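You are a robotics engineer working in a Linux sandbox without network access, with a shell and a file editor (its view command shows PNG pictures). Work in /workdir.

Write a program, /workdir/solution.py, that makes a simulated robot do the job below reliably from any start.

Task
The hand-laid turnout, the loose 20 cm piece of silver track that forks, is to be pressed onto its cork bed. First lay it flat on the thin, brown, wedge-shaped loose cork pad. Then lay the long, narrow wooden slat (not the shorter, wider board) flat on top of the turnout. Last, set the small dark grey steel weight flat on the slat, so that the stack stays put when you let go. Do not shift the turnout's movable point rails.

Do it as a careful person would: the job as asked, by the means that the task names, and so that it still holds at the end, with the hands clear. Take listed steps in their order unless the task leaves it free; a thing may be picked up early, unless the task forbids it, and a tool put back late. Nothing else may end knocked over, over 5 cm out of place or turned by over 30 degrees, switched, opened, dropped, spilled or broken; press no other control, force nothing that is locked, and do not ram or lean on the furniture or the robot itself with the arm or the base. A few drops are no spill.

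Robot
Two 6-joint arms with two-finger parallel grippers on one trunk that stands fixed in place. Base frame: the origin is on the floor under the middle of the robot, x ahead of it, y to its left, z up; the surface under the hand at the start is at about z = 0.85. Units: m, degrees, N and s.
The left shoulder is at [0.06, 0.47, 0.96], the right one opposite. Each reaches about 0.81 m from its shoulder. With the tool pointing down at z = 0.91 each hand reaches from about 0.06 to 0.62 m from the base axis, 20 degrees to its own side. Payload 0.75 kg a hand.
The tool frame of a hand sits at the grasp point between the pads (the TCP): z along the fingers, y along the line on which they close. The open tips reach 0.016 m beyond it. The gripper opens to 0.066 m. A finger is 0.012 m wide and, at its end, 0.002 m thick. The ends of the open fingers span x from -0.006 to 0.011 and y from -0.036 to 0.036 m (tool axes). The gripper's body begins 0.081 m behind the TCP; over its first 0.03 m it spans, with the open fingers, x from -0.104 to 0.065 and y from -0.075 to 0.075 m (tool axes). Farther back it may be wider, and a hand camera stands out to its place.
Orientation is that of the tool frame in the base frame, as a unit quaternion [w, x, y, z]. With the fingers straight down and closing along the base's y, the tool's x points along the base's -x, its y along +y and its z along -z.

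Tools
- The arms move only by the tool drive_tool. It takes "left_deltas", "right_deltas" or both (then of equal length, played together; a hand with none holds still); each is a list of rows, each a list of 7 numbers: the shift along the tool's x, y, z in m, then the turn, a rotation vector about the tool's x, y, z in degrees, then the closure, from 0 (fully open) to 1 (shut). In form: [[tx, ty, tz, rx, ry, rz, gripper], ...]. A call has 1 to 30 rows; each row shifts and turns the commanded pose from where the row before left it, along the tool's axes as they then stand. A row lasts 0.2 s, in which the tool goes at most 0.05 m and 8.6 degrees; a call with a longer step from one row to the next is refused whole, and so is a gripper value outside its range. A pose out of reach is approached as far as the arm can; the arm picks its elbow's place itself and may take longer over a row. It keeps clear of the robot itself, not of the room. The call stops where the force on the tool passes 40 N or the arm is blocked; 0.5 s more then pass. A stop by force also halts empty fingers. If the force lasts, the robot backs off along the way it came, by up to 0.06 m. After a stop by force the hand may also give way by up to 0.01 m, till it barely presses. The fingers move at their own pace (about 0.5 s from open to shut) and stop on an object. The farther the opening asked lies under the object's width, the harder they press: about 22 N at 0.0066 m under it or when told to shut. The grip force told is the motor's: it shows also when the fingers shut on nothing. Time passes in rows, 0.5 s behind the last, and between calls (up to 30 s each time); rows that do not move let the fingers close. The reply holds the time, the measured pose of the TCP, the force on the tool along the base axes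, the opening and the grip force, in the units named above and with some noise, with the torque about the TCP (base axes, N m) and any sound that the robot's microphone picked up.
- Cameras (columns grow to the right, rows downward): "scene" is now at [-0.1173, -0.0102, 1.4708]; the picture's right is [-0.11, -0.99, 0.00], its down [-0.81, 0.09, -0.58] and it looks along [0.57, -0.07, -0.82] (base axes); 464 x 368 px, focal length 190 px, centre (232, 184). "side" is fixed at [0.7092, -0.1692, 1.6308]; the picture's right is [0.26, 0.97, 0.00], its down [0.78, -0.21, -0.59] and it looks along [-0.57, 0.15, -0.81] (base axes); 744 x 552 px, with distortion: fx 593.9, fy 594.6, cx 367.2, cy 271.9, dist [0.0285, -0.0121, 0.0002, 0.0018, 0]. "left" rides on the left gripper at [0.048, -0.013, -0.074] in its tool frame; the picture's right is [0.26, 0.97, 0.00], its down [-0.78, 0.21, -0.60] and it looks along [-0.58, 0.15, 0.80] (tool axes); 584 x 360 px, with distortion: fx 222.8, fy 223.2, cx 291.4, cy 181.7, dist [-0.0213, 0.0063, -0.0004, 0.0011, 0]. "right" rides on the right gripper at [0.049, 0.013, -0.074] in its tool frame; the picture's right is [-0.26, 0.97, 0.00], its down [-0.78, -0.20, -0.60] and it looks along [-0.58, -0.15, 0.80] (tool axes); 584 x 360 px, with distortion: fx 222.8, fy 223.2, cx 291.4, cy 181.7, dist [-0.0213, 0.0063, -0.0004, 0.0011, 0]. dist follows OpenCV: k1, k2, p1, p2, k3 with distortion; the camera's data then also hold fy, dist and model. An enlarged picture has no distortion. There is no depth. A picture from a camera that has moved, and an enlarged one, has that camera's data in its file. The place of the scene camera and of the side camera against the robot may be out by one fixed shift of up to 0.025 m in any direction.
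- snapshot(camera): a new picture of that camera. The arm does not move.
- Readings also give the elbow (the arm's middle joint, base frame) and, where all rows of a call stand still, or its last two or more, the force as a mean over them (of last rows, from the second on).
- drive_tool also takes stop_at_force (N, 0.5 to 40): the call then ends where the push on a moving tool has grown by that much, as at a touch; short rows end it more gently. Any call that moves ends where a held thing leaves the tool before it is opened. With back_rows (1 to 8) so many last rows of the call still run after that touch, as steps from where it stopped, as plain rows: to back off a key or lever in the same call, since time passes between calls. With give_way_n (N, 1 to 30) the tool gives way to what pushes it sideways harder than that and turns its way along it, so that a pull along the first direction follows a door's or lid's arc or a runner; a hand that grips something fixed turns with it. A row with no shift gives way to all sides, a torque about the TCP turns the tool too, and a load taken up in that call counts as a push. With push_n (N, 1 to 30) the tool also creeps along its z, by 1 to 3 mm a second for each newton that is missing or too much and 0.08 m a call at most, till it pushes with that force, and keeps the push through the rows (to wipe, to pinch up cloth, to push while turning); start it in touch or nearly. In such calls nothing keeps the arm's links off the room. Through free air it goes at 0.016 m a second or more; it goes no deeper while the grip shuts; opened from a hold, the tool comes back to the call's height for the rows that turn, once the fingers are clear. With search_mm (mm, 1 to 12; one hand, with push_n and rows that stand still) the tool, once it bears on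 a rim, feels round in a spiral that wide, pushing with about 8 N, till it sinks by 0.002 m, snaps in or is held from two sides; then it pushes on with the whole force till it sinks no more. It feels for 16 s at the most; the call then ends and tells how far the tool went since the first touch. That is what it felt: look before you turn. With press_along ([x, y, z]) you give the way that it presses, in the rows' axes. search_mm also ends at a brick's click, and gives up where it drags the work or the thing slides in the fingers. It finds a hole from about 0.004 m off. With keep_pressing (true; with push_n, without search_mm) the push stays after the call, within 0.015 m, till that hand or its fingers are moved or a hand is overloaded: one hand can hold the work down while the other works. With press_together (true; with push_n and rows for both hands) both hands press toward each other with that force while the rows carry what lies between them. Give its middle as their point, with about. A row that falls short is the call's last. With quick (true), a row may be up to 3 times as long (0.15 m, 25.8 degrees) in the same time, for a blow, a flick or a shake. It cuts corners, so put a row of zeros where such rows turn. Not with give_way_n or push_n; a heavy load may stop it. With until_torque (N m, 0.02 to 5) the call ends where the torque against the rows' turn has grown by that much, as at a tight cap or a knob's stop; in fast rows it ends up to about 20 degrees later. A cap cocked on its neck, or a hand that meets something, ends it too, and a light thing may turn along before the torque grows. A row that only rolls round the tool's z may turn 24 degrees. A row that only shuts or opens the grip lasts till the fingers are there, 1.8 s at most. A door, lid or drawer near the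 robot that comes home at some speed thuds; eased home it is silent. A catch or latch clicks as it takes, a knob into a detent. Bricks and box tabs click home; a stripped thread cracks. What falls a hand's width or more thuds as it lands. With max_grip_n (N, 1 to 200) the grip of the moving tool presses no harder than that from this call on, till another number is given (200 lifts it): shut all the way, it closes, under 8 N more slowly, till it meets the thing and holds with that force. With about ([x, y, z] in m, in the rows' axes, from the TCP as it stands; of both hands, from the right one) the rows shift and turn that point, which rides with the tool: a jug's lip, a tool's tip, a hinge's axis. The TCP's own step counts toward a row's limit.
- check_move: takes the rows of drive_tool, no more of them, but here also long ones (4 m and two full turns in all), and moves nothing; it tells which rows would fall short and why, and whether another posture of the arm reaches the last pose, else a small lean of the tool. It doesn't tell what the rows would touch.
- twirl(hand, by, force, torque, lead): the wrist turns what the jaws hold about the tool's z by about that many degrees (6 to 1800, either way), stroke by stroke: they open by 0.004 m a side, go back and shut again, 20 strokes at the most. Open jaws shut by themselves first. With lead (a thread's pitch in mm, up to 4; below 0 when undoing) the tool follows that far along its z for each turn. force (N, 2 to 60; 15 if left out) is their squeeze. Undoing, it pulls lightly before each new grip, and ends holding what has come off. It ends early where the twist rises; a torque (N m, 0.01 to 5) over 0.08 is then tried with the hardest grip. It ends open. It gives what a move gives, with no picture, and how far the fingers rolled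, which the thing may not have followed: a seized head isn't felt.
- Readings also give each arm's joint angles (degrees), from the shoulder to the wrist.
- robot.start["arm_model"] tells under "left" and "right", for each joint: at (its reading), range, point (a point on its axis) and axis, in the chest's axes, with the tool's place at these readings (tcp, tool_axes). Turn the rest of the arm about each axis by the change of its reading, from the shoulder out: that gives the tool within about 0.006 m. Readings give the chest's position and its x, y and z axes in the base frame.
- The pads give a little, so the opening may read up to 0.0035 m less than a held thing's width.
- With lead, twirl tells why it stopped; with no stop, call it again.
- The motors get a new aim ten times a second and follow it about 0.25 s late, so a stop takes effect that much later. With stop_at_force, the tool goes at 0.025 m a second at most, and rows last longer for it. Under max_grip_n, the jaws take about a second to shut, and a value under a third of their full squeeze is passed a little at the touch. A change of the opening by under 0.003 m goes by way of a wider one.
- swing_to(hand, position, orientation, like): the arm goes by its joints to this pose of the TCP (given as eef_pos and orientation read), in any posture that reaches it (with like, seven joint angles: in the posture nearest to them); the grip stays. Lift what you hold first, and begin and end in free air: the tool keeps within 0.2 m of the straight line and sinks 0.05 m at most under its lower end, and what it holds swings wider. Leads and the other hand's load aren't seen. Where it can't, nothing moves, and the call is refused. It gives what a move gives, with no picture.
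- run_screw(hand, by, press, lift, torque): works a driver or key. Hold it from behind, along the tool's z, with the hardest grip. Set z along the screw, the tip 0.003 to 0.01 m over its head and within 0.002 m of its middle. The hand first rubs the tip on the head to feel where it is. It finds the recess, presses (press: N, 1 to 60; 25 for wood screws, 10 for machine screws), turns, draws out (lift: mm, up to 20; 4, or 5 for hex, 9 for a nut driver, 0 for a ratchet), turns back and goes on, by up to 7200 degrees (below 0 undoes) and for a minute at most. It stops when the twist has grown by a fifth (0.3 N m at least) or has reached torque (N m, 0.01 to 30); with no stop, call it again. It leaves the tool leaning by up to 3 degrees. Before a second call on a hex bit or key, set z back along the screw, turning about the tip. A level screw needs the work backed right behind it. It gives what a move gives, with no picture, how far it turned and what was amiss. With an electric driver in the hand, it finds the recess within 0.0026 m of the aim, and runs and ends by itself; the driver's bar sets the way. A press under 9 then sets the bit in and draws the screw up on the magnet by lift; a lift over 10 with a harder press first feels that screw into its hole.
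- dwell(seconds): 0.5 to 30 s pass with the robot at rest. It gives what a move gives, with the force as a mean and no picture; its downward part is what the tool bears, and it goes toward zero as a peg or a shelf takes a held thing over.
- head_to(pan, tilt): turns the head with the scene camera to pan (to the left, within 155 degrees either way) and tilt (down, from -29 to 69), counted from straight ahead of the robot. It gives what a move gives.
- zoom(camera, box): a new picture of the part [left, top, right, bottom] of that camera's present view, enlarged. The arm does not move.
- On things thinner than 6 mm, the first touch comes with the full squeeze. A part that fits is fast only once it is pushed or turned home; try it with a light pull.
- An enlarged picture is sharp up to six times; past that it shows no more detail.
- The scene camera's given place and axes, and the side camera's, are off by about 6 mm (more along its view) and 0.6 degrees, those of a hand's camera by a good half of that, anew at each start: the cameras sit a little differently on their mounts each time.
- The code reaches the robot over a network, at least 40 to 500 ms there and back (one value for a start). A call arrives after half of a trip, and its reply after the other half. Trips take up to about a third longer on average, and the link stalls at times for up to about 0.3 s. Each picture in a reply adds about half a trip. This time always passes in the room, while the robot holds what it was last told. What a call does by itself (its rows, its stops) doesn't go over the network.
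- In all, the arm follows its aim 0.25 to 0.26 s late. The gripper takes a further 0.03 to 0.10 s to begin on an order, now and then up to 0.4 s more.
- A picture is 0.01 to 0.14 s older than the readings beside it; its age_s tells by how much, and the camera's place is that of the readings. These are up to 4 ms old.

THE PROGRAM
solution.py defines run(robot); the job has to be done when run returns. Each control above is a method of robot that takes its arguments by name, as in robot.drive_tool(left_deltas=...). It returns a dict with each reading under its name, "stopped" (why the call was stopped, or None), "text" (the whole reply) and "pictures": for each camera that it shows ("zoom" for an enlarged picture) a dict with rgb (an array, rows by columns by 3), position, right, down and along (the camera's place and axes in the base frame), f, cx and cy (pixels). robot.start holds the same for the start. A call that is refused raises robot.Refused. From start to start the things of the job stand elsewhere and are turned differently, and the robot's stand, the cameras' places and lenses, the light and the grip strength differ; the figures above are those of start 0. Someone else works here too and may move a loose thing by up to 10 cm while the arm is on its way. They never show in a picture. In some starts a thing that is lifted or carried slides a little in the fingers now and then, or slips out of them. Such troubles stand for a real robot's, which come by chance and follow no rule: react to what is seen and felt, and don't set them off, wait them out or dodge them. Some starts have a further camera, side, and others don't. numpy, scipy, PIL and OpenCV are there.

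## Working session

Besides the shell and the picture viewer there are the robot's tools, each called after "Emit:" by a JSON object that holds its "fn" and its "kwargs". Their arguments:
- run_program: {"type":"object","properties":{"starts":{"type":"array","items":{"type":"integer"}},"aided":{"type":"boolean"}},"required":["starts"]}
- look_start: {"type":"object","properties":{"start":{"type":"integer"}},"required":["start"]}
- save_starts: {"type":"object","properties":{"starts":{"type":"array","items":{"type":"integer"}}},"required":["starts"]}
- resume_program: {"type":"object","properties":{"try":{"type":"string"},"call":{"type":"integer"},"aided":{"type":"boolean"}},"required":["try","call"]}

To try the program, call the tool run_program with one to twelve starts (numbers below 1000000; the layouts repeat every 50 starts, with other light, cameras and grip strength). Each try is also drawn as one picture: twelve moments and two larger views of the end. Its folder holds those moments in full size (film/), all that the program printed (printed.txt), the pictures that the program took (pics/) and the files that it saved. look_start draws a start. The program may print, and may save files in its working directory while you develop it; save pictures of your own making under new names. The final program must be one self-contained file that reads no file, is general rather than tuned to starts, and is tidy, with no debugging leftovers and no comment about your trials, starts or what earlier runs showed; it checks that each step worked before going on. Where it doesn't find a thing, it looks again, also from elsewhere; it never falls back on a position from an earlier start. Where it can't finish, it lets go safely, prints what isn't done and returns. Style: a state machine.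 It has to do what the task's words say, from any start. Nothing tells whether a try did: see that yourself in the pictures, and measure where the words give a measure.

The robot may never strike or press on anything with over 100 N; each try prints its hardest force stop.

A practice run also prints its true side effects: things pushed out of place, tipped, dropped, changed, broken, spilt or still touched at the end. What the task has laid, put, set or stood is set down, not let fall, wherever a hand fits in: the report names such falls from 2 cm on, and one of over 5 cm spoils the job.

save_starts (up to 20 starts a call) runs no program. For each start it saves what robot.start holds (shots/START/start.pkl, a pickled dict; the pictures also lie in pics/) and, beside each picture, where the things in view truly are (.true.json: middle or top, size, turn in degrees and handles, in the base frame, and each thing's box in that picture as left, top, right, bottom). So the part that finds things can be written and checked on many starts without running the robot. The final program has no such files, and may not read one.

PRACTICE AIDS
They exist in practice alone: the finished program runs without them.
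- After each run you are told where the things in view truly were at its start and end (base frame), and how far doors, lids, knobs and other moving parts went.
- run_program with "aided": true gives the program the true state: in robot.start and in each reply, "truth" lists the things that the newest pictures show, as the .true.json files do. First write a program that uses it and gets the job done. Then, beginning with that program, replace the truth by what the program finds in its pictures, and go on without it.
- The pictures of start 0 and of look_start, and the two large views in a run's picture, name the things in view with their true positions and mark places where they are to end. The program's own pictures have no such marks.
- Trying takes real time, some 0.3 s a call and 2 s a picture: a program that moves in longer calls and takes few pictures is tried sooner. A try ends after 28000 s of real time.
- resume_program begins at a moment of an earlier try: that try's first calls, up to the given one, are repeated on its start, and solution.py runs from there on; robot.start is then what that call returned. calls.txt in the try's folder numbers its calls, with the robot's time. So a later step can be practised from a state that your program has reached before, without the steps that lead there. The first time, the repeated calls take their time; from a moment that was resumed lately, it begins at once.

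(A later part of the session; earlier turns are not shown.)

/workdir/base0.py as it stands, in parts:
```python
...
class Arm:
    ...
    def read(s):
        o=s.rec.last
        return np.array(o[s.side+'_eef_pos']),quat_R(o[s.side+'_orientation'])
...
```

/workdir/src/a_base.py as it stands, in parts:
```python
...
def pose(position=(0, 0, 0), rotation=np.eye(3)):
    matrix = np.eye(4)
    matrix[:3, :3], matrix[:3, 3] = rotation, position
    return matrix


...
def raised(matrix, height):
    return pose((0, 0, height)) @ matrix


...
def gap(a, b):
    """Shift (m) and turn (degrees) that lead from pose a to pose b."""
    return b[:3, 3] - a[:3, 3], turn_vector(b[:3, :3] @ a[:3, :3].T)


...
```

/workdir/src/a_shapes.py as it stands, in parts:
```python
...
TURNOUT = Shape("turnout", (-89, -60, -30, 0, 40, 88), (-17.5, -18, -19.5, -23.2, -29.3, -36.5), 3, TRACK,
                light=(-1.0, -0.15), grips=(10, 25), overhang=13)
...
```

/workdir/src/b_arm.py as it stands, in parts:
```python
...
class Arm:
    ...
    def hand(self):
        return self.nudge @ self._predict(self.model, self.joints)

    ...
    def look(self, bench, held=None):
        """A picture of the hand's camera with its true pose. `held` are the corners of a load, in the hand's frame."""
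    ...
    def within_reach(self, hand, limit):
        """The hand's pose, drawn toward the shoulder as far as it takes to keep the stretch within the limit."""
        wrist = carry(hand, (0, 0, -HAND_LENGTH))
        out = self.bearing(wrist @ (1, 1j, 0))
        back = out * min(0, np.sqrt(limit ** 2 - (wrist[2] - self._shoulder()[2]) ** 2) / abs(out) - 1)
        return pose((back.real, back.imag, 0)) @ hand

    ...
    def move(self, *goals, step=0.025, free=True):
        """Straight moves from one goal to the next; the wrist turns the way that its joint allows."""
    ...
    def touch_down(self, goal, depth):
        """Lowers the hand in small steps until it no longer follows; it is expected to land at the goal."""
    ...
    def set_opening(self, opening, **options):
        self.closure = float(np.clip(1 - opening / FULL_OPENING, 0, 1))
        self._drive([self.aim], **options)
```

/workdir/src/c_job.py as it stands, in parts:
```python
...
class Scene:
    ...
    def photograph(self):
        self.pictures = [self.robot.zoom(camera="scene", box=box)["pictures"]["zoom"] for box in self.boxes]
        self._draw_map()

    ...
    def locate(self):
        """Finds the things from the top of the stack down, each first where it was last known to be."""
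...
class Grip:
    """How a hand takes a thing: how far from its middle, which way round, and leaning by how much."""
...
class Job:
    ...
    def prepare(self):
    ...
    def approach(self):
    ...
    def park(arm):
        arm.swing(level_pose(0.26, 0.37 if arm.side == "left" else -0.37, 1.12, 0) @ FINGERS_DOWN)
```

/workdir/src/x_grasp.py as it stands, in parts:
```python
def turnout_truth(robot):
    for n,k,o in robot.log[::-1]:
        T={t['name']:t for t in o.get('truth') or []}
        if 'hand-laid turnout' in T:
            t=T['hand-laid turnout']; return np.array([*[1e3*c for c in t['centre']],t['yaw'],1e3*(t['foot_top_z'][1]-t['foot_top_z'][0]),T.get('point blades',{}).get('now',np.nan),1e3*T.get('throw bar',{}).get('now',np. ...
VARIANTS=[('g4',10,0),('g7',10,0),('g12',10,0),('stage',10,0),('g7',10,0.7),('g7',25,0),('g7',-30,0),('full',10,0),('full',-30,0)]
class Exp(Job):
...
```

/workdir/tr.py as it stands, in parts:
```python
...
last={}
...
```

Emit:
{"fn": "run_program", "kwargs": {"starts": [2,5,52,55], "aided": true}}

```text
start 2: the program ran to its end; ended at 259 s after 181 calls; force stops 0; side effects: none; picture: runs/008_start2/film.png
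truly, at the start (base frame, m): hand-laid turnout middle [0.359, -0.06, 0.851], turned -90.0 degrees; cork turnout pad middle [0.307, -0.247, 0.851], turned -102.0 degrees; wooden slat middle [0.454, 0.108, 0.852], turned -75.0 degrees; steel gluing weight middle [0.369, 0.104, 0.86], turned 73.0 degrees; point blades middle [0.326, -0.052, 0.852], turned to 0.0 degrees (shut 0.0, open 1.0); throw bar middle [0.273, -0.048, 0.851], slid to 0.0 (shut 0.0, open 0.002); basswood tie board middle [0.522, -0.38, 0.851], turned -90.0 degrees; sanding block middle [0.535, 0.275, 0.865], turned -86.0 degrees; dried glue flake middle [0.626, -0.116, 0.85], turned -90.0 degrees; tie stub middle [0.585, 0.074, 0.851], turned -40.0 degrees; needle file middle [0.629, -0.088, 0.851], turned -55.0 degrees; glue spreader middle [0.61, 0.08, 0.852], turned -90.0 degrees; scrap of sandpaper middle [0.62, 0.026, 0.852]; art brush middle [0.39, -0.535, 0.855], turned -2.0 degrees; track cleaning block middle [0.615, 0.28, 0.859], turned -82.0 degrees; black plastic chip middle [0.727, -0.098, 0.851], turned -90.0 degrees
truly, at the end (base frame, m): hand-laid turnout middle [0.495, -0.107, 0.851], turned -102.0 degrees; cork turnout pad middle [0.307, -0.247, 0.851], turned -102.0 degrees; wooden slat middle [0.454, 0.108, 0.852], turned -75.0 degrees; steel gluing weight middle [0.369, 0.104, 0.86], turned 73.0 degrees; art brush middle [0.39, -0.535, 0.855], turned -2.0 degrees; tie stain jar lid middle [0.39, -0.61, 0.895], turned -90.0 degrees; tie stain jar middle [0.39, -0.61, 0.874], turned -90.0 degrees; basswood tie board middle [0.522, -0.38, 0.851], turned -90.0 degrees; sanding block middle [0.535, 0.275, 0.865], turned -86.0 degrees; pencil middle [0.515, 0.5, 0.854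], turned -87.0 degrees; teaspoon middle [0.29, -0.65, 0.857], turned -85.0 degrees; offcut of ties middle [0.565, 0.46, 0.851], turned -75.0 degrees; throw bar middle [0.414, -0.076, 0.851], slid to 0.0018 (shut 0.0, open 0.002); spool of solder middle [0.598, 0.38, 0.866], turned -90.0 degrees; point blades middle [0.464, -0.091, 0.852], turned to 1.2 degrees (shut 0.0, open 1.0); tumbler middle [0.49, -0.65, 0.896], turned -90.0 degrees
truly, parts that move: point blades turns from 0 (shut) to 1 (open) degrees: 0 at the start, 0 to 1.2 on the way, 1.2 at the end; throw bar slides from 0 (shut) to 2 (open) mm: 0 at the start, 0 to 1.8 on the way, 1.8 at the end; nippers handle turns from 0 (shut) to 56 (open) degrees: -0 at the start, -0 to -0 on the way, -0 at the end
g7 25 0 z 0.6 0.6 open 18.8 18.8 F 7.3 close [65.  -5.   0.  -2.   0.   0.2  0.2] lift [ 0. -1. 24.  0. 15.  0.  0.] down [  2.   3. -24.   0. -15.   0.   0.] open [0. 0. 0. 0. 0. 0. 0.] bar 0.2
g4 10 0 FAILED right arm: stopped in row 4 (right hand): the held thing left the tool; the commanded pose is now the measured one
g7 10 0 FAILED the turnout is not where it was
g12 10 0 FAILED right arm: stopped in row 4 (right hand): the held thing left the tool; the commanded pose is now the measured one
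stage 10 0 z 9.1 9.1 open 18.8 18.8 F 0.1 close [0. 0. 0. 0. 0. 0. 0.] lift [0. 0. 0. 0. 0. 0. 0.] down [0. 0. 0. 0. 0. 0. 0.] open [ 0. -1.  0.  0.  0.  0.  0.] bar 0.2
g7 10 0.7 FAILED the right hand does not get to its goal
g7 -30 0 z 0.7 0.7 open 26.4 11.0 F 4.6 close [0. 0. 0. 0. 0. 0. 0.] lift [-1. -2.  0.  2.  0.  0.  0.] down [1. 1. 0. 0. 0. 0. 0.] open [-1.  -6.   0.  -1.   0.   0.2  0.5] bar 0.7
full 10 0 z 1.1 1.1 open 21.8 21.8 F 33.6 close [16.  -3.   1.  -1.   2.  -0.4 -0.7] lift [ 0.  0. 27.  0.  0. -0. -0.] down [  0.   1. -26.   0.   0.   0.   0.] open [-1. -1. -2.  0. -2.  0.  0.] bar 0.0
full -30 0 z 0.7 0.7 open 18.3 18.3 F 32.9 close [ 6.  -2.   1.  -2.   0.   1.2  1.8] lift [ 0.  0. 27.  0.  1.  0.  0.] down [  0.   0. -24.   0.  -1.   0.   0.] open [ 0.  0. -4.  0.  0.  0.  0.] bar 1.8

start 5: the program ran to its end; ended at 183 s after 102 calls; force stops 0; side effects: turnout is still touched; turnout was dropped, not set down; turnout doesn't lie flat; picture: runs/008_start5/film.png
truly, at the start (base frame, m): hand-laid turnout middle [0.359, -0.06, 0.851], turned -90.0 degrees; cork turnout pad middle [0.366, -0.191, 0.851], turned -11.0 degrees; wooden slat middle [0.395, 0.201, 0.852], turned 123.0 degrees; steel gluing weight middle [0.288, 0.06, 0.86], turned 4.0 degrees; point blades middle [0.326, -0.052, 0.852], turned to 0.0 degrees (shut 0.0, open 1.0); sanding block middle [0.535, 0.275, 0.865], turned -86.0 degrees; tie stub middle [0.585, 0.074, 0.851], turned -40.0 degrees; glue spreader middle [0.61, 0.08, 0.852], turned -90.0 degrees; track cleaning block middle [0.615, 0.28, 0.859], turned -82.0 degrees; scrap of sandpaper middle [0.62, 0.026, 0.852]; basswood tie board middle [0.522, -0.38, 0.851], turned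 -90.0 degrees; needle file middle [0.629, -0.088, 0.851], turned -55.0 degrees; spool of solder middle [0.598, 0.38, 0.866], turned -90.0 degrees; offcut of ties middle [0.565, 0.46, 0.851], turned -75.0 degrees; nippers handle middle [0.724, 0.12, 0.857], turned to -0.0 degrees (shut 0.0, open 56.0); pencil middle [0.515, 0.5, 0.854], turned -87.0 degrees
truly, at the end (base frame, m): hand-laid turnout middle [0.212, -0.399, 0.848], turned 64.0 degrees; cork turnout pad middle [0.366, -0.191, 0.851], turned -11.0 degrees; wooden slat middle [0.395, 0.201, 0.852], turned 123.0 degrees; steel gluing weight middle [0.288, 0.06, 0.86], turned 4.0 degrees; point blades middle [0.179, -0.392, 0.842], turned to 0.0 degrees (shut 0.0, open 1.0); art brush middle [0.39, -0.535, 0.855], turned -2.0 degrees; tie stain jar lid middle [0.39, -0.61, 0.895], turned -90.0 degrees; tie stain jar middle [0.39, -0.61, 0.874], turned -90.0 degrees; basswood tie board middle [0.522, -0.38, 0.851], turned -90.0 degrees; sanding block middle [0.535, 0.275, 0.865], turned -86.0 degrees; pencil middle [0.515, 0.5, 0.854], turned -87.0 degrees; teaspoon middle [0.29, -0.65, 0.857], turned -85.0 degrees; offcut of ties middle [0.565, 0.46, 0.851], turned -75.0 degrees; spool of solder middle [0.598, 0.38, 0.866], turned -90.0 degrees; offcut of ties middle [0.58, 0.495, 0.851], turned -35.0 degrees; tumbler middle [0.49, -0.65, 0.896], turned -90.0 degrees
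truly, parts that move: point blades turns from 0 (shut) to 1 (open) degrees: 0 at the start, 0 to 0 on the way, 0 at the end; nippers handle turns from 0 (shut) to 56 (open) degrees: -0 at the start, -0 to -0 on the way, -0 at the end; throw bar slides from 0 (shut) to 2 (open) mm: 0 at the start, 0 to 0 on the way, 0 at the end
g7 10 0.7 FAILED the right hand does not get to its goal
g7 25 0 FAILED right arm: stopped in row 4 (right hand): the held thing left the tool; the commanded pose is now the measured one
g4 10 0 z 0.2 0.2 open 37.1 24.8 F 3.2 close [ 0.  0.  0. -1.  0.  0.  0.] lift [ 0. -1.  0.  0.  0.  0.  0.] down [20. -1.  0. -2.  0.  0.  0.] open [1. 0. 0. 1. 0. 0. 0.] bar 0.0
g7 10 0 FAILED the turnout is not where it was
g12 10 0 FAILED the turnout is not where it was
stage 10 0 FAILED the turnout is not where it was
g7 -30 0 FAILED the turnout is not where it was
full 10 0 FAILED the turnout is not where it was
full -30 0 FAILED the turnout is not where it was

start 52: the program ran to its end; ended at 290 s after 166 calls; force stops 3, the hardest at 57 N; side effects: none; picture: runs/008_start52/film.png
truly, at the start (base frame, m): hand-laid turnout middle [0.359, -0.06, 0.851], turned -90.0 degrees; cork turnout pad middle [0.307, -0.247, 0.851], turned -102.0 degrees; wooden slat middle [0.454, 0.108, 0.852], turned -75.0 degrees; steel gluing weight middle [0.369, 0.104, 0.86], turned 73.0 degrees; point blades middle [0.326, -0.052, 0.852], turned to 0.0 degrees (shut 0.0, open 1.0); throw bar middle [0.273, -0.048, 0.851], slid to 0.0 (shut 0.0, open 0.002); basswood tie board middle [0.522, -0.38, 0.851], turned -90.0 degrees; needle file middle [0.629, -0.088, 0.851], turned -55.0 degrees; art brush middle [0.39, -0.535, 0.855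], turned -2.0 degrees; sanding block middle [0.535, 0.275, 0.865], turned -86.0 degrees; scrap of sandpaper middle [0.62, 0.026, 0.852]; glue spreader middle [0.61, 0.08, 0.852], turned -90.0 degrees; tie stain jar lid middle [0.39, -0.61, 0.895], turned -90.0 degrees; black plastic chip middle [0.727, -0.098, 0.851], turned -90.0 degrees; tie stain jar middle [0.39, -0.61, 0.874], turned -90.0 degrees; yellow foam shim middle [0.721, -0.041, 0.851], turned -90.0 degrees
truly, at the end (base frame, m): hand-laid turnout middle [0.5, -0.07, 0.851], turned -88.0 degrees; cork turnout pad middle [0.307, -0.247, 0.851], turned -102.0 degrees; wooden slat middle [0.454, 0.108, 0.852], turned -75.0 degrees; steel gluing weight middle [0.369, 0.104, 0.86], turned 73.0 degrees; art brush middle [0.39, -0.535, 0.855], turned -2.0 degrees; tie stain jar lid middle [0.39, -0.61, 0.895], turned -90.0 degrees; tie stain jar middle [0.39, -0.61, 0.874], turned -90.0 degrees; basswood tie board middle [0.522, -0.38, 0.851], turned -90.0 degrees; sanding block middle [0.535, 0.275, 0.865], turned -86.0 degrees; pencil middle [0.515, 0.5, 0.854], turned -87.0 degrees; teaspoon middle [0.29, -0.65, 0.857], turned -85.0 degrees; spool of solder middle [0.598, 0.38, 0.866], turned -90.0 degrees; throw bar middle [0.414, -0.061, 0.851], slid to 0.0016 (shut 0.0, open 0.002); tumbler middle [0.49, -0.65, 0.896], turned -90.0 degrees; paper cup middle [0.39, -0.74, 0.906], turned -90.0 degrees; track cleaning block middle [0.615, 0.28, 0.859], turned -82.0 degrees
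truly, parts that move: point blades turns from 0 (shut) to 1 (open) degrees: 0 at the start, 0 to 1.2 on the way, 1 at the end; throw bar slides from 0 (shut) to 2 (open) mm: 0 at the start, 0 to 1.8 on the way, 1.6 at the end; nippers handle turns from 0 (shut) to 56 (open) degrees: -0 at the start, -0 to -0 on the way, -0 at the end
g12 10 0 z -0.2 -0.2 open 19.0 18.9 F 9.1 close [47. -6.  0. -2.  0.  0.  0.] lift [-1. -1. 30.  0. 11.  0.  0.] down [  2.   2. -30.   0. -11.  -0.  -0.] open [ 0. -1.  0.  0.  0.  0.  0.] bar 0.0
stage 10 0 z -0.6 -0.6 open 19.9 19.9 F 7.4 close [41.  -2.   1.   0.   0.   1.2  1.8] lift [ 0.  0. 31.  0.  0.  0.  0.] down [  3.   1. -26.   1.   1.   0.   0.] open [-1.  0. -6.  0. -1.  0.  0.] bar 1.8
g7 10 0.7 z -0.1 -0.1 open 35.4 10.4 F 5.9 close [0. 0. 0. 0. 0. 0. 0.] lift [0. 0. 0. 0. 0. 0. 0.] down [ 1.  2.  0. -1.  0.  0.  0.] open [0. 0. 0. 0. 0. 0. 0.] bar 1.8
g7 25 0 FAILED right arm: stopped in row 4 (right hand): the held thing left the tool; the commanded pose is now the measured one
g4 10 0 FAILED right arm: stopped in row 18 (right hand): the force on the tool passed its limit at 49 N (the readings are from after the stop); the commanded pose is now the measured one
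g7 10 0 FAILED right arm: stopped in row 22 (right hand): the force on the tool passed its limit at 46 N (the readings are from after the stop); the commanded pose is now the measured one
g7 -30 0 z 0.7 0.7 open 0.0 0.0 F 16.9 close [0. 0. 0. 0. 0. 0. 0.] lift [0. 0. 0. 0. 0. 0. 0.] down [0.  0.  0.  0.  0.  0.9 1.4] open [0.  0.  0.  0.  0.  0.  0.1] bar 1.6
full 10 0 FAILED right arm: stopped in row 18 (right hand): the force on the tool passed its limit at 57 N (the readings are from after the stop); the commanded pose is now the measured one
full -30 0 z 5.3 5.3 open 0.0 0.0 F 25.3 close [0. 0. 0. 0. 0. 0. 0.] lift [0. 0. 0. 0. 0. 0. 0.] down [0. 0. 0. 0. 0. 0. 0.] open [0. 0. 0. 0. 0. 0. 0.] bar 1.6

start 55: the program ran to its end; ended at 306 s after 193 calls; force stops 0; side effects: none; picture: runs/008_start55/film.png
truly, at the start (base frame, m): hand-laid turnout middle [0.359, -0.06, 0.851], turned -90.0 degrees; cork turnout pad middle [0.366, -0.191, 0.851], turned -11.0 degrees; wooden slat middle [0.395, 0.201, 0.852], turned 123.0 degrees; steel gluing weight middle [0.288, 0.06, 0.86], turned 4.0 degrees; point blades middle [0.326, -0.052, 0.852], turned to 0.0 degrees (shut 0.0, open 1.0); throw bar middle [0.273, -0.048, 0.851], slid to 0.0 (shut 0.0, open 0.002); sanding block middle [0.535, 0.275, 0.865], turned -86.0 degrees; tie stub middle [0.585, 0.074, 0.851], turned -40.0 degrees; glue spreader middle [0.61, 0.08, 0.852], turned -90.0 degrees; needle file middle [0.629, -0.088, 0.851], turned -55.0 degrees; basswood tie board middle [0.522, -0.38, 0.851], turned -90.0 degrees; track cleaning block middle [0.615, 0.28, 0.859], turned -82.0 degrees; scrap of sandpaper middle [0.62, 0.026, 0.852]; spool of solder middle [0.598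, 0.38, 0.866], turned -90.0 degrees; offcut of ties middle [0.565, 0.46, 0.851], turned -75.0 degrees; pencil middle [0.515, 0.5, 0.854], turned -87.0 degrees
truly, at the end (base frame, m): hand-laid turnout middle [0.553, -0.206, 0.851], turned -114.0 degrees; cork turnout pad middle [0.366, -0.191, 0.851], turned -11.0 degrees; wooden slat middle [0.395, 0.201, 0.852], turned 123.0 degrees; steel gluing weight middle [0.288, 0.06, 0.86], turned 4.0 degrees; art brush middle [0.39, -0.535, 0.855], turned -2.0 degrees; tie stain jar lid middle [0.39, -0.61, 0.895], turned -90.0 degrees; tie stain jar middle [0.39, -0.61, 0.874], turned -90.0 degrees; basswood tie board middle [0.522, -0.38, 0.851], turned -90.0 degrees; sanding block middle [0.535, 0.275, 0.865], turned -86.0 degrees; pencil middle [0.515, 0.5, 0.854], turned -87.0 degrees; throw bar middle [0.479, -0.16, 0.851], slid to 0.0002 (shut 0.0, open 0.002); teaspoon middle [0.29, -0.65, 0.857], turned -85.0 degrees; offcut of ties middle [0.565, 0.46, 0.851], turned -75.0 degrees; point blades middle [0.526, -0.185, 0.852], turned to 0.1 degrees (shut 0.0, open 1.0); spool of solder middle [0.598, 0.38, 0.866], turned -90.0 degrees; offcut of ties middle [0.58, 0.495, 0.851], turned -35.0 degrees
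truly, parts that move: point blades turns from 0 (shut) to 1 (open) degrees: 0 at the start, 0 to 1.1 on the way, 0.1 at the end; throw bar slides from 0 (shut) to 2 (open) mm: 0 at the start, 0 to 1.7 on the way, 0.2 at the end; nippers handle turns from 0 (shut) to 56 (open) degrees: -0 at the start, -0 to -0 on the way, -0 at the end
stage 10 0 FAILED the turnout is not where it was
g7 10 0.7 FAILED right arm: stopped in row 4 (right hand): the held thing left the tool; the commanded pose is now the measured one
g7 25 0 z -0.3 -0.3 open 21.4 18.8 F 4.1 close [ 57.  -22.    0.    3.    0.    0.3   0.4] lift [-3. -5. 19. -4. 12.  0.  0.] down [  8.   5. -16.   0.  -6.   0.   0.] open [ 0.  0. -3.  0. -6.  0.  0.] bar 1.1
g4 10 0 z -0.9 -0.9 open 37.5 23.7 F 3.5 close [0. 0. 0. 0. 0. 0. 0.] lift [0. 0. 0. 0. 0. 0. 0.] down [1. 1. 0. 0. 0. 0. 0.] open [ -5.  -10.    0.    1.    0.    0.3   0.6] bar 1.7
g7 10 0 z -0.2 -0.2 open 19.4 19.1 F 7.7 close [ 39.  -17.    0.   -1.    0.   -0.8  -1.2] lift [ 0.  0. 29.  0.  9.  0.  0.] down [  2.   0. -29.   0.  -9.   0.   0.] open [0. 0. 0. 0. 0. 0. 0.] bar 0.5
g12 10 0 z 0.1 0.1 open 19.1 18.7 F 9.6 close [ 40. -19.   0.  -2.   0.   0.   0.] lift [ 0.  1. 27.  1. 11.  0.  0.] down [  1.  -1. -24.   0.  -5.   0.   0.] open [ 0.  0. -3.  0. -6.  0.  0.] bar 0.5
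g7 -30 0 z 3.6 3.6 open 0.0 0.0 F 0.0 close [0. 0. 0. 0. 0. 0. 0.] lift [0. 0. 0. 0. 0. 0. 0.] down [0. 0. 0. 0. 0. 0. 0.] open [0. 0. 0. 0. 0. 0. 0.] bar 0.5
full 10 0 z -0.0 -0.0 open 20.9 20.9 F 32.7 close [20.  -9.   2.   0.   2.   0.2  0.2] lift [ 0.  0. 35.  0.  0.  0.  0.] down [  0.   0. -34.   0.  -1.   0.   0.] open [ 0.  0. -3.  0. -1.  0.  0.] bar 0.7
full -30 0 z -0.2 -0.2 open 18.4 18.4 F 33.0 close [ 4.  -4.   1.  -1.   0.  -0.4 -0.5] lift [ 0.  0. 35.  0.  1.  0.  0.] down [  0.  -1. -35.   0.  -1.   0.   0.] open [ 0.  0. -1.  0.  0.  0.  0.] bar 0.2
```

```bash
cd /workdir && python3 tr.py 008_start52 0 200 look,settle,known,searched,confirm,down | cut -c1-200 | sed -n 1,75p; python3 - <<'E'
import re
s=open('/workdir/src/x_grasp.py').read()
s=s[:s.index('VARIANTS=')]+'''VARIANTS=[('g3',-50),('g3',-35),('full',-50),('g7',-50),('stage',-50),('g3',-62),('g3',10),('full',60)]
class Exp(Job):
    def run(self):
        self.prepare(); scene=self.scene
        k=int(abs(self.robot.start['left_eef_pos'][0])*1e4)%6
        for how,off in VARIANTS[k:6]+VARIANTS[:k]+VARIANTS[6:]:
            try:
                scene.places.pop(TURNOUT,None); scene.locate(); place=scene.places[TURNOUT]
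                arm=self.arms[1] if place[1,3]<0.02 else self.arms[0]
                w=np.interp(off+4,(-89,-60,-30,0,40,88),(17.5,18,19.5,23.2,29.3,36.5))/1000; TURNOUT.width=w
                self.grip=Grip(arm,TURNOUT,off/1000,0,0)
                self.approach(); hand=self.grip.hand(place)
                arm.touch_down(hand,0.012); z0=gap(hand,arm.hand)[0]*1e3
                out=[f'{how} {off} z {z0}']; last=[turnout_truth(self.robot)]; first=last[0]
                def mark(name):
                    t=turnout_truth(self.robot); d=t-last[0]; last[0]=t
                    out.append('%s %.1f/%.0f'%(name,arm.opening*1e3,self.robot.log[-1][2][arm.side+'_grasp_force'])+(''.join(' %s%+g'%(n,round(v,1)) for n,v in zip('x y z yaw ext - BAR'.split(),d) if abs(v)>0.01 and n!='-')))
                arm.set_opening(w+0.005); mark('pre')
                if how=='stage':
                    for d in (0.0015,-0.002,-0.0055): arm.set_opening(w+d); mark('st')
                elif how!='full':
                    for _ in range(6):
                        o=arm.opening; arm.set_opening(0,max_grip_n=float(how[1:])); mark('c')
                        if abs(o-arm.opening)<0.0003 and arm.opening<w+0.002: break
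                arm.set_opening(0,max_grip_n=200); mark('full')
                arm.look(scene.bench); base=arm.hand; back=pose(np.append(first[:2]-last[0][:2],0)/1000)@base
                arm.move(raised(base,0.008),raised(base,0.03),step=0.012); mark('lift')
                arm.move(raised(back,0.03),raised(back,0.004),step=0.012); arm.touch_down(back,0.012); mark('down')
                arm.set_opening(0.04); mark('open')
                print(' | '.join(out),'bar',last[0][-1])
            except Exception as t: print(how,off,'FAILED',str(t)[:90]); arm.set_opening(0.04,max_grip_n=200)
            arm.move(raised(arm.hand,0.03),arm.within_reach(raised(arm.hand,0.09),0.585),step=0.02); self.park(arm); scene.photograph()
Job=Exp
'''
open('/workdir/src/x_grasp.py','w').write(s)
E
cat src/a_base.py src/a_shapes.py src/b_arm.py src/c_job.py src/dev.py src/x_grasp.py > solution.py; python3 -c "import solution"
```

```text
0 start fingers left 0.8729688039393635 ;fingers right 0.8403285958691623  << T(359, -60, 851, -90.0, 90, 3) P(307, -247, 851, -102.0, 0, 3) S(454, 108, 852, -75.0, 0, 4) W(369, 104, 860, 73.0, 0, 20)
6 zoom calibrated [False, True] [0.01 0.13 0. ] 1.005
17 drive   << T(406, -66, 851, -92.0, 90, 3)
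19 drive   << T(405, -67, 881, -92.0, 87, 14)
20 drive   << T(405, -67, 851, -92.0, 90, 3)
21 drive   << T(407, -65, 853, -92.0, 89, 7)
22 drive   << T(407, -65, 851, -92.0, 90, 3)
25 drive   << T(407, -66, 851, -92.0, 90, 3)
43 drive   << T(433, -67, 851, -91.0, 90, 3) BLADES0.5 BAR0.0008
44 drive   << T(448, -68, 852, -92.0, 90, 3) BLADES1.2 BAR0.0018
46 drive   << T(448, -68, 883, -92.0, 90, 3)
47 drive   << T(448, -67, 855, -92.0, 90, 4)
48 drive   << T(448, -68, 852, -92.0, 90, 3)
49 drive   << T(451, -67, 857, -91.0, 90, 4)
50 drive   << T(450, -67, 851, -91.0, 90, 3)
72 drive   << T(451, -66, 851, -92.0, 90, 3)
73 drive   << T(451, -65, 851, -92.0, 90, 3)
92 drive   << T(476, -67, 852, -93.0, 90, 3) BLADES1.0 BAR0.0016
94 drive  STOP stopped in row 4 (right hand): the held  << T(500, -69, 851, -88.0, 90, 3)
95 drive   << T(500, -70, 851, -88.0, 90, 3) BLADES0.1 BAR0.0001
102 drive  STOP stopped in row 18 (right hand): the forc <<
110 drive  STOP stopped in row 22 (right hand): the forc <<
132 drive   << BLADES-0.0 BAR-0.0
133 drive   << BLADES1.0 BAR0.0015
134 drive   << BAR0.0016
141 drive  STOP stopped in row 18 (right hand): the forc <<
```

Emit:
{"fn": "run_program", "kwargs": {"starts": [2,52,55,105], "aided": true}}

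```text
start 2: the program ran to its end; ended at 261 s after 195 calls; force stops 0; side effects: none; picture: runs/009_start2/film.png
truly, at the start (base frame, m): hand-laid turnout middle [0.359, -0.06, 0.851], turned -90.0 degrees; cork turnout pad middle [0.307, -0.247, 0.851], turned -102.0 degrees; wooden slat middle [0.454, 0.108, 0.852], turned -75.0 degrees; steel gluing weight middle [0.369, 0.104, 0.86], turned 73.0 degrees; point blades middle [0.326, -0.052, 0.852], turned to 0.0 degrees (shut 0.0, open 1.0); throw bar middle [0.273, -0.048, 0.851], slid to 0.0 (shut 0.0, open 0.002); basswood tie board middle [0.522, -0.38, 0.851], turned -90.0 degrees; sanding block middle [0.535, 0.275, 0.865], turned -86.0 degrees; dried glue flake middle [0.626, -0.116, 0.85], turned -90.0 degrees; tie stub middle [0.585, 0.074, 0.851], turned -40.0 degrees; needle file middle [0.629, -0.088, 0.851], turned -55.0 degrees; glue spreader middle [0.61, 0.08, 0.852], turned -90.0 degrees; scrap of sandpaper middle [0.62, 0.026, 0.852]; art brush middle [0.39, -0.535, 0.855], turned -2.0 degrees; track cleaning block middle [0.615, 0.28, 0.859], turned -82.0 degrees; black plastic chip middle [0.727, -0.098, 0.851], turned -90.0 degrees
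truly, at the end (base frame, m): hand-laid turnout middle [0.373, -0.033, 0.851], turned -88.0 degrees; cork turnout pad middle [0.307, -0.247, 0.851], turned -102.0 degrees; wooden slat middle [0.454, 0.108, 0.852], turned -75.0 degrees; steel gluing weight middle [0.369, 0.104, 0.86], turned 73.0 degrees; art brush middle [0.39, -0.535, 0.855], turned -2.0 degrees; tie stain jar lid middle [0.39, -0.61, 0.895], turned -90.0 degrees; tie stain jar middle [0.39, -0.61, 0.874], turned -90.0 degrees; basswood tie board middle [0.522, -0.38, 0.851], turned -90.0 degrees; sanding block middle [0.535, 0.275, 0.865], turned -86.0 degrees; pencil middle [0.515, 0.5, 0.854], turned -87.0 degrees; teaspoon middle [0.29, -0.65, 0.857], turned -85.0 degrees; offcut of ties middle [0.565, 0.46, 0.851], turned -75.0 degrees; spool of solder middle [0.598, 0.38, 0.866], turned -90.0 degrees; tumbler middle [0.49, -0.65, 0.896], turned -90.0 degrees; throw bar middle [0.287, -0.025, 0.851], slid to 0.0 (shut 0.0, open 0.002); offcut of ties middle [0.58, 0.495, 0.851], turned -35.0 degrees
truly, parts that move: point blades turns from 0 (shut) to 1 (open) degrees: 0 at the start, 0 to 1.3 on the way, 0 at the end; throw bar slides from 0 (shut) to 2 (open) mm: 0 at the start, 0 to 2 on the way, 0 at the end; nippers handle turns from 0 (shut) to 56 (open) degrees: -0 at the start, -0 to -0 on the way, -0 at the end
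g3 -62 FAILED right arm: stopped in row 2 (right hand): the held thing left the tool; the commanded pose
g3 -50 FAILED the right hand does not get to its goal
g3 -35 z [0.3  0.62 0.44] | pre 25.5/4 | c 25.5/4 | c 25.5/4 | c 25.5/4 | c 25.6/4 | c 25.6/3 | c 25.6/4 | full 18.7/33 x+1 y-4 yaw-2 BAR-0.2 | lift 18.7/32 x-1 y-3 z+32 ext+1 | down 18.7/33 x+1 y+9 z-32 ext-1 | open 40.5/0 x+1 bar 0.1
full -50 FAILED right arm: stopped in row 1 (right hand): the held thing left the tool; the commanded pose
g7 -50 z [-0.38  0.18  0.51] | pre 24.8/5 | c 21.7/4 y-1 yaw+1 | c 21.7/4 | c 21.7/4 | c 21.7/5 | c 21.7/5 | c 21.7/4 | full 17.6/33 y-3 yaw-2 BAR-0.3 | lift 17.5/33 x-3 y-1 z+21 ext+12 | down 17.5/33 x+5 y+6 z-20 ext-12 | open 39.2/0 z-1 bar 0.0
stage -50 z [0.33 0.08 0.7 ] | pre 25.3/4 | st 21.6/5 y-1 | st 18.5/9 y-2 yaw-2 | st 17.6/25 | full 17.7/25 | lift 17.6/25 x-1 z+27 ext+12 | down 17.6/25 x+4 y+3 z-27 yaw+1 ext-12 | open 39.8/0 bar 0.0
g3 10 z [-0.54  0.07  2.74] | pre 30.7/0 | c 0.2/1 x+1 y+6 yaw+1 | c 0.3/0 | full 0.3/0 | lift 0.1/0 | down 0.5/1 x+1 y+1 | open 40.3/0 x+4 y+19 yaw+7 bar 0.0
full 60 FAILED the right hand does not get to its goal

start 52: the program ran to its end; ended at 291 s after 189 calls; force stops 0; side effects: none; picture: runs/009_start52/film.png
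truly, at the start (base frame, m): hand-laid turnout middle [0.359, -0.06, 0.851], turned -90.0 degrees; cork turnout pad middle [0.307, -0.247, 0.851], turned -102.0 degrees; wooden slat middle [0.454, 0.108, 0.852], turned -75.0 degrees; steel gluing weight middle [0.369, 0.104, 0.86], turned 73.0 degrees; point blades middle [0.326, -0.052, 0.852], turned to 0.0 degrees (shut 0.0, open 1.0); throw bar middle [0.273, -0.048, 0.851], slid to 0.0 (shut 0.0, open 0.002); basswood tie board middle [0.522, -0.38, 0.851], turned -90.0 degrees; needle file middle [0.629, -0.088, 0.851], turned -55.0 degrees; art brush middle [0.39, -0.535, 0.855], turned -2.0 degrees; sanding block middle [0.535, 0.275, 0.865], turned -86.0 degrees; scrap of sandpaper middle [0.62, 0.026, 0.852]; glue spreader middle [0.61, 0.08, 0.852], turned -90.0 degrees; tie stain jar lid middle [0.39, -0.61, 0.895], turned -90.0 degrees; black plastic chip middle [0.727, -0.098, 0.851], turned -90.0 degrees; tie stain jar middle [0.39, -0.61, 0.874], turned -90.0 degrees; yellow foam shim middle [0.721, -0.041, 0.851], turned -90.0 degrees
truly, at the end (base frame, m): hand-laid turnout middle [0.35, 0.02, 0.851], turned -62.0 degrees; cork turnout pad middle [0.307, -0.247, 0.851], turned -102.0 degrees; wooden slat middle [0.487, 0.122, 0.852], turned -56.0 degrees; steel gluing weight middle [0.369, 0.104, 0.86], turned 73.0 degrees; art brush middle [0.39, -0.535, 0.855], turned -2.0 degrees; tie stain jar lid middle [0.39, -0.61, 0.895], turned -90.0 degrees; tie stain jar middle [0.39, -0.61, 0.874], turned -90.0 degrees; basswood tie board middle [0.522, -0.38, 0.851], turned -90.0 degrees; sanding block middle [0.535, 0.275, 0.865], turned -86.0 degrees; pencil middle [0.515, 0.5, 0.854],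 turned -87.0 degrees; teaspoon middle [0.29, -0.65, 0.857], turned -85.0 degrees; spool of solder middle [0.598, 0.38, 0.866], turned -90.0 degrees; tumbler middle [0.49, -0.65, 0.896], turned -90.0 degrees; track cleaning block middle [0.615, 0.28, 0.859], turned -82.0 degrees; throw bar middle [0.269, -0.01, 0.851], slid to 0.0001 (shut 0.0, open 0.002); paper cup middle [0.39, -0.74, 0.906], turned -90.0 degrees
truly, parts that move: point blades turns from 0 (shut) to 1 (open) degrees: 0 at the start, 0 to 0.3 on the way, 0.1 at the end; throw bar slides from 0 (shut) to 2 (open) mm: 0 at the start, 0 to 0.4 on the way, 0.1 at the end; nippers handle turns from 0 (shut) to 56 (open) degrees: -0 at the start, -0 to -0 on the way, -0 at the end
full -50 z [-0.13 -0.46 -0.51] | pre 25.4/7 | full 17.4/32 y-2 z+1 yaw-1 ext+1 | lift 17.4/32 x+1 y+1 z+30 | down 17.4/32 y+1 z-30 yaw-1 | open 39.7/0 x-1 z-1 ext-1 bar 0.0
g7 -50 FAILED the turnout is not where it was
stage -50 z [ 0.2  -0.26  0.42] | pre 24.4/5 | st 22.3/6 | st 18.3/11 y+1 yaw-1 BAR+0.4 | st 17.7/32 | full 17.8/32 | lift 17.8/32 z+30 ext+10 | down 17.8/32 x+2 y-1 z-30 ext-10 | open 39.1/0 bar 0.4
g3 -62 z [ 0.07 -3.01  1.8 ] | pre 22.7/0 | c 18.0/4 x+1 y-3 z+1 yaw-2 | c 18.0/3 ext+1 | full 16.8/32 | lift 16.8/32 y+1 z+23 ext+20 | down 17.1/32 y+2 z-24 ext-21 | open 38.9/0 bar 0.4
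g3 -50 FAILED left arm: stopped in row 2 (left hand): the held thing left the tool; the commanded pose i
g3 -35 z [-0.39  1.15  1.75] | pre 23.9/0 | c 19.4/4 x+1 y+1 yaw-1 | c 19.4/4 | full 18.4/32 | lift 18.4/33 y+2 z+28 | down 18.2/33 x+1 y-5 z-27 | open 40.7/0 z-1 bar 0.0
g3 10 z [ 0.73 -1.59  1.4 ] | pre 30.7/0 | c 19.2/3 x+44 y+21 z+1 yaw-1 ext+1 BAR+0.1 | c 19.2/3 | full 18.3/29 yaw-1 ext-1 | lift 18.3/30 y+1 z+30 ext+1 | down 18.3/30 x-43 y-22 z-30 ext-1 | open 40.2/0 z-1 bar 0.1
full 60 z [-0.14  0.26  1.19] | pre 39.2/5 | full 31.1/32 x-1 y+1 z+1 yaw+1 ext+1 | lift 31.7/32 x+1 y-1 z+17 ext+36 | down 31.4/32 x+2 z-15 ext-35 | open 40.4/0 z-3 ext-2 bar 0.1

start 55: the program ran to its end; ended at 329 s after 225 calls; force stops 0; side effects: none; picture: runs/009_start55/film.png
truly, at the start (base frame, m): hand-laid turnout middle [0.359, -0.06, 0.851], turned -90.0 degrees; cork turnout pad middle [0.366, -0.191, 0.851], turned -11.0 degrees; wooden slat middle [0.395, 0.201, 0.852], turned 123.0 degrees; steel gluing weight middle [0.288, 0.06, 0.86], turned 4.0 degrees; point blades middle [0.326, -0.052, 0.852], turned to 0.0 degrees (shut 0.0, open 1.0); throw bar middle [0.273, -0.048, 0.851], slid to 0.0 (shut 0.0, open 0.002); sanding block middle [0.535, 0.275, 0.865], turned -86.0 degrees; tie stub middle [0.585, 0.074, 0.851], turned -40.0 degrees; glue spreader middle [0.61, 0.08, 0.852], turned -90.0 degrees; needle file middle [0.629, -0.088, 0.851], turned -55.0 degrees; basswood tie board middle [0.522, -0.38, 0.851], turned -90.0 degrees; track cleaning block middle [0.615, 0.28, 0.859], turned -82.0 degrees; scrap of sandpaper middle [0.62, 0.026, 0.852]; spool of solder middle [0.598, 0.38, 0.866], turned -90.0 degrees;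 offcut of ties middle [0.565, 0.46, 0.851], turned -75.0 degrees; pencil middle [0.515, 0.5, 0.854], turned -87.0 degrees
truly, at the end (base frame, m): hand-laid turnout middle [0.368, -0.081, 0.851], turned -97.0 degrees; cork turnout pad middle [0.366, -0.191, 0.851], turned -11.0 degrees; wooden slat middle [0.395, 0.201, 0.852], turned 123.0 degrees; steel gluing weight middle [0.288, 0.06, 0.86], turned 4.0 degrees; art brush middle [0.39, -0.535, 0.855], turned -2.0 degrees; tie stain jar lid middle [0.39, -0.61, 0.895], turned -90.0 degrees; basswood tie board middle [0.522, -0.38, 0.851], turned -90.0 degrees; tie stain jar middle [0.39, -0.61, 0.874], turned -90.0 degrees; sanding block middle [0.535, 0.275, 0.865], turned -86.0 degrees; pencil middle [0.515, 0.5, 0.854], turned -87.0 degrees; teaspoon middle [0.29, -0.65, 0.857], turned -85.0 degrees; point blades middle [0.336, -0.068, 0.852], turned to 1.2 degrees (shut 0.0, open 1.0); throw bar middle [0.285, -0.057, 0.851], slid to 0.0018 (shut 0.0, open 0.002); offcut of ties middle [0.565, 0.46, 0.851], turned -75.0 degrees; spool of solder middle [0.598, 0.38, 0.866], turned -90.0 degrees; tumbler middle [0.49, -0.65, 0.896], turned -90.0 degrees
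truly, parts that move: point blades turns from 0 (shut) to 1 (open) degrees: 0 at the start, 0 to 1.3 on the way, 1.2 at the end; throw bar slides from 0 (shut) to 2 (open) mm: 0 at the start, 0 to 2 on the way, 1.8 at the end; nippers handle turns from 0 (shut) to 56 (open) degrees: -0 at the start, -0 to -0 on the way, -0 at the end
g7 -50 z [ 0.49  0.51 -0.29] | pre 24.5/2 | c 18.8/5 yaw-1 | c 18.8/5 | full 17.7/33 | lift 17.7/33 x+1 z+26 ext+10 | down 17.7/33 z-26 ext-10 | open 38.9/0 bar 0.0
stage -50 z [ 0.01  0.2  -0.2 ] | pre 23.5/0 | st 20.6/1 yaw-1 | st 18.3/9 x+1 | st 18.1/25 | full 18.1/25 | lift 18.0/24 x-1 y-1 z+27 ext+11 | down 18.0/25 y+1 z-27 yaw-1 ext-11 | open 39.2/0 bar 0.0
g3 -62 FAILED right arm: stopped in row 1 (right hand): the held thing left the tool; the commanded pose
g3 -50 z [ 0.76 -0.46 -0.18] | pre 23.7/0 | c 18.6/2 y+1 yaw-1 | c 18.6/3 | full 17.8/27 | lift 17.8/27 y-1 z+21 ext+11 | down 17.8/27 x+1 y+1 z-21 ext-11 | open 39.1/0 bar 1.6
g3 -35 z [ 0.45  0.21 -0.21] | pre 25.8/4 | c 25.7/3 | c 25.6/2 | c 25.2/3 | c 25.2/2 | c 22.1/6 | c 19.5/3 x+1 y-1 yaw-2 | full 18.6/32 | lift 18.6/31 y-1 z+29 | down 18.6/30 x-1 y+2 z-29 | open 39.8/0 bar 1.6
full -50 z [ 1.86  0.59 -0.03] | pre 24.8/4 | full 18.1/33 z+1 yaw-1 BAR+0.4 | lift 18.1/33 z+31 ext+3 | down 18.1/33 x+1 y+1 z-31 ext-3 | open 38.9/0 z-1 bar 2.0
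g3 10 z [0.88 1.24 0.34] | pre 30.8/0 | c 13.7/3 x+38 y-6 z+1 BAR-0.3 | c 11.2/3 x+26 y-6 z-1 yaw-2 | c 11.2/4 z+1 | full 10.2/33 y-1 | lift 10.2/33 y+1 z+28 ext+6 | down 10.4/33 x-65 y+12 z-29 ext-6 | open 39.8/0 x-1 y-9 yaw+2 BAR+0.1 bar 1.8
full 60 z [-1.11  1.86  1.16] | pre 38.1/0 | full 0.0/24 x+11 y-1 yaw+1 BAR-0.2 | lift 0.0/24 | down 0.0/24 | open 39.8/0 x-2 y-10 BAR+0.2 bar 1.8

start 105: the program ran to its end; ended at 273 s after 216 calls; force stops 0; side effects: none; picture: runs/009_start105/film.png
truly, at the start (base frame, m): hand-laid turnout middle [0.359, -0.06, 0.851], turned -90.0 degrees; cork turnout pad middle [0.366, -0.191, 0.851], turned -11.0 degrees; wooden slat middle [0.395, 0.201, 0.852], turned 123.0 degrees; steel gluing weight middle [0.288, 0.06, 0.86], turned 4.0 degrees; point blades middle [0.326, -0.052, 0.852], turned to 0.0 degrees (shut 0.0, open 1.0); tie stub middle [0.585, 0.074, 0.851], turned -40.0 degrees; sanding block middle [0.535, 0.275, 0.865], turned -86.0 degrees; glue spreader middle [0.61, 0.08, 0.852], turned -90.0 degrees; scrap of sandpaper middle [0.62, 0.026, 0.852]; needle file middle [0.629, -0.088, 0.851], turned -55.0 degrees; track cleaning block middle [0.615, 0.28, 0.859], turned -82.0 degrees; basswood tie board middle [0.522, -0.38, 0.851], turned -90.0 degrees; spool of solder middle [0.598, 0.38, 0.866], turned -90.0 degrees; nippers handle middle [0.724, 0.12, 0.857], turned to -0.0 degrees (shut 0.0, open 56.0); black plastic chip middle [0.727, -0.098, 0.851], turned -90.0 degrees; yellow foam shim middle [0.721, -0.041, 0.851], turned -90.0 degrees
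truly, at the end (base frame, m): hand-laid turnout middle [0.386, -0.072, 0.851], turned -100.0 degrees; cork turnout pad middle [0.366, -0.191, 0.851], turned -11.0 degrees; wooden slat middle [0.395, 0.201, 0.852], turned 123.0 degrees; steel gluing weight middle [0.288, 0.06, 0.86], turned 4.0 degrees; art brush middle [0.39, -0.535, 0.855], turned -2.0 degrees; tie stain jar lid middle [0.39, -0.61, 0.895], turned -90.0 degrees; basswood tie board middle [0.522, -0.38, 0.851], turned -90.0 degrees; tie stain jar middle [0.39, -0.61, 0.874], turned -90.0 degrees; sanding block middle [0.535, 0.275, 0.865], turned -86.0 degrees; pencil middle [0.515, 0.5, 0.854], turned -87.0 degrees; teaspoon middle [0.29, -0.65, 0.857], turned -85.0 degrees; point blades middle [0.355, -0.058, 0.852], turned to 0.8 degrees (shut 0.0, open 1.0); offcut of ties middle [0.565, 0.46, 0.851], turned -75.0 degrees; throw bar middle [0.304, -0.045, 0.851], slid to 0.0012 (shut 0.0, open 0.002); spool of solder middle [0.598, 0.38, 0.866], turned -90.0 degrees; tumbler middle [0.49, -0.65, 0.896], turned -90.0 degrees
truly, parts that move: point blades turns from 0 (shut) to 1 (open) degrees: 0 at the start, 0 to 0.8 on the way, 0.8 at the end; nippers handle turns from 0 (shut) to 56 (open) degrees: -0 at the start, -0 to -0 on the way, -0 at the end; throw bar slides from 0 (shut) to 2 (open) mm: 0 at the start, 0 to 1.2 on the way, 1.2 at the end
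g3 -62 z [-1.6   0.53  0.06] | pre 24.5/2 | c 21.1/3 | c 21.1/3 | c 21.1/3 | c 20.9/3 | c 20.9/4 | c 20.9/4 | full 17.3/33 x+2 y-1 yaw-2 BAR+0.1 | lift 17.3/33 x+1 y-1 z+26 ext+11 | down 17.3/33 x-1 y+1 z-26 ext-11 | open 38.6/0 bar 0.1
g3 -50 z [ 0.43 -0.44  0.07] | pre 23.5/1 | c 18.7/3 x+1 y+1 yaw-2 BAR-0.1 | c 18.7/4 | full 17.7/33 | lift 17.6/33 z+28 ext+11 | down 17.6/33 x-1 y-1 z-28 ext-11 | open 39.0/0 bar 0.0
g3 -35 z [0.65 2.53 1.21] | pre 24.3/0 | c 12.8/4 y+3 yaw-1 | c 12.8/4 | full 11.8/33 | lift 10.3/33 x+18 y-3 z+30 yaw-1 ext+6 | down 10.3/33 x+2 y-2 z-30 ext-6 | open 40.0/0 y-11 yaw+1 bar 0.0
full -50 z [ 1.11  1.7  -0.14] | pre 23.6/0 y+1 yaw-1 | full 17.6/33 y+1 yaw-1 BAR+0.1 | lift 17.6/33 z+27 ext+11 | down 17.6/33 x+1 y-2 z-27 ext-11 | open 39.7/0 y+1 bar 0.1
g7 -50 z [-0.24  0.24  0.11] | pre 24.4/1 | c 18.6/8 yaw-2 | c 18.6/8 | full 17.4/32 | lift 17.4/32 x+1 z+26 ext+11 | down 17.4/33 x+1 z-26 ext-11 | open 38.8/0 bar 0.1
stage -50 z [ 0.33  0.4  -0.25] | pre 24.6/3 | st 20.6/2 | st 18.2/6 yaw-1 BAR+0.1 | st 17.8/25 | full 17.8/24 | lift 17.8/25 x+1 z+28 ext+12 | down 17.8/24 y+1 z-28 ext-12 | open 38.9/0 bar 0.2
g3 10 z [0.81 0.41 0.09] | pre 31.7/4 | c 31.4/2 | c 31.3/2 | c 31.3/2 | c 31.2/2 | c 31.2/2 | c 25.9/3 y+1 yaw+1 | full 19.7/34 x+29 y-6 z+3 yaw-1 ext+3 BAR-0.2 | lift 19.7/33 x+1 z+29 ext-1 | down 19.7/34 x-29 y+4 z-29 ext+1 | open 39.8/0 z-3 ext-3 bar 0.0
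full 60 z [ 0.28  0.46 -0.12] | pre 38.8/0 | full 28.9/33 x+15 y-1 z+2 ext+1 BAR+1.2 | lift 28.9/33 z+27 | down 28.9/33 x-15 y+2 z-27 | open 39.9/0 z-2 ext-1 bar 1.2
```

```bash
cd /workdir && python3 tr.py 009_start2 6 50 look,known,searched,confirm | cut -c1-260; echo; python3 tr.py 009_start2 66 100 look,known,searched,confirm | cut -c1-260;  python3 tr.py 009_start2 180 200 known,searched,confirm | cut -c1-260
```

```text
6 zoom calibrated [True, True] [0.4 0.29 0. ] 1.0
10 snaps  settle [-0.51 -0.86 -2.54] [-0.07 0.13 0.37]
11 drive  settle [ 0.69 -0.2 0.17] [-0.08 -0.1 -0.09]
12 drive  down 2.0 [-0.89 -0.55 2.1 ] [ 0.19 -0.02 0.09] [1.3 1.3 5.7]
13 drive  down 0.5 [-0.6 -0.85 0.68] [-0.04 -0.01 0.21] [ -9.4 -15.5 0.5]
14 drive  down -1.0 [-0.3 -0.36 0.58] [ 0.07 -0.01 -0.02] [ -7.6 -11.1 5. ]
15 drive  down -2.5 [ 0. -0.16 0.78] [ 0.07 -0.01 -0.02] [-10. -15.5 5.9]
23 drive   << T(361, -59, 852, -92.0, 90, 3) BLADES0.2 BAR0.0003
25 drive   << T(360, -60, 851, -92.0, 90, 3)
26 drive  STOP stopped in row 2 (right hand): the held  <<
35 snaps  settle [-0.47 1.61 5.86] [ 0.65 -0.3 0.09]
36 drive  settle [0.45 1.48 6.86] [ 0.78 -0.08 0.2 ]
37 drive  settle [-1.39 -0.97 -1.34] [-0.34 0.23 -0.37]
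38 drive  settle [3.02 5.35 4.24] [ 0.97 -0.78 0.08]
48 snaps  settle [-1.11 -1.66 -4.11] [-0.51 0.01 0.05]
49 drive  settle [-0.52 1.78 1.72] [ 0.07 0.2 -0.18]
50 drive  settle [0.89 1.18 1.53] [ 0.16 -0.16 0.39]

66 drive   << T(360, -67, 883, -94.0, 90, 4)
67 drive   << T(359, -61, 855, -94.0, 90, 4)
68 drive  down 2.0 [-0.27 0.16 0.37] [-0.57 0.04 -0. ] [-3.7 -7.5 2.5]  << T(360, -60, 852, -94.0, 90, 3)
69 drive  down 0.5 [-1.64 -0.48 0. ] [ 0.12 -0. 0.23] [12. 19.7 -2.5]  << T(358, -61, 851, -94.0, 90, 3)
70 drive  down -1.0 [-0.44 0.39 0.2 ] [ 0.11 -0.12 0.34] [ -9.1 -14.4 2.6]  << T(360, -59, 851, -94.0, 90, 3)
71 drive  down -2.5 [0.95 2.47 0.1 ] [ 0.33 -0.25 -0.34] [ -9.8 -13.5 3.5]  << T(361, -58, 851, -94.0, 90, 3)
72 drive   << T(362, -58, 851, -94.0, 90, 3)
80 snaps  settle [0.9 1.08 1.06] [ 0.19 -0.1 0.34]
81 drive  settle [ 0.51 -2.01 1.45] [-0.25 0.17 -0.24]
82 drive  settle [-0.31 -2.18 -7.33] [-0.66 0.67 -0.35]
83 drive  settle [-0.33 3.29 0.25] [ 0.19 -0.1 -0.13]
85 drive  down 2.0 [0.09 1. 4.12] [-0.09 -0.03 0.36] [ 6.5 11.4 -4.2]
86 drive  down 0.5 [0.3 1.62 0.61] [0.15 0.07 0.02] [1.5 2.9 8.8]
87 drive  down -1.0 [0.59 1.42 0.6 ] [ 0.03 -0.03 -0.21] [ 7.5 14.7 -5.3]
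88 drive  down -2.5 [1.41 1.12 0.81] [ 0.25 -0.17 -0.21] [ 7.5 15.7 -3.1]
90 drive   << T(362, -58, 851, -96.0, 90, 3) BLADES1.0 BAR0.0016
92 drive   << T(364, -58, 877, -96.0, 86, 17)
93 drive   << T(362, -55, 851, -96.0, 90, 3) BLADES1.2 BAR0.0017
94 drive  STOP stopped in row 1 (right hand): the held  << BLADES1.3 BAR0.002
95 drive   << T(362, -60, 851, -94.0, 90, 3) BLADES0.2 BAR0.0003
184 snaps  look [0.56 1.25 1.02] [-0.02 0. 0. ] False
186 snaps  look [ 0.21 -0.04 -1.22] [-0.02 -0.1 0.06] False ; settle [-0.13 2.62 6.53] [ 0.52 0.01 -0.17]
187 drive  settle [1.08 0.83 5.04] [ 0.39 -0.44 -0.17]
188 drive  settle [-0.28 -2.35 -4.5 ] [-0.63 0.04 0.06]
189 drive  settle [-0.81 0.03 -1.4 ] [-0.16 0.25 0.06]
```

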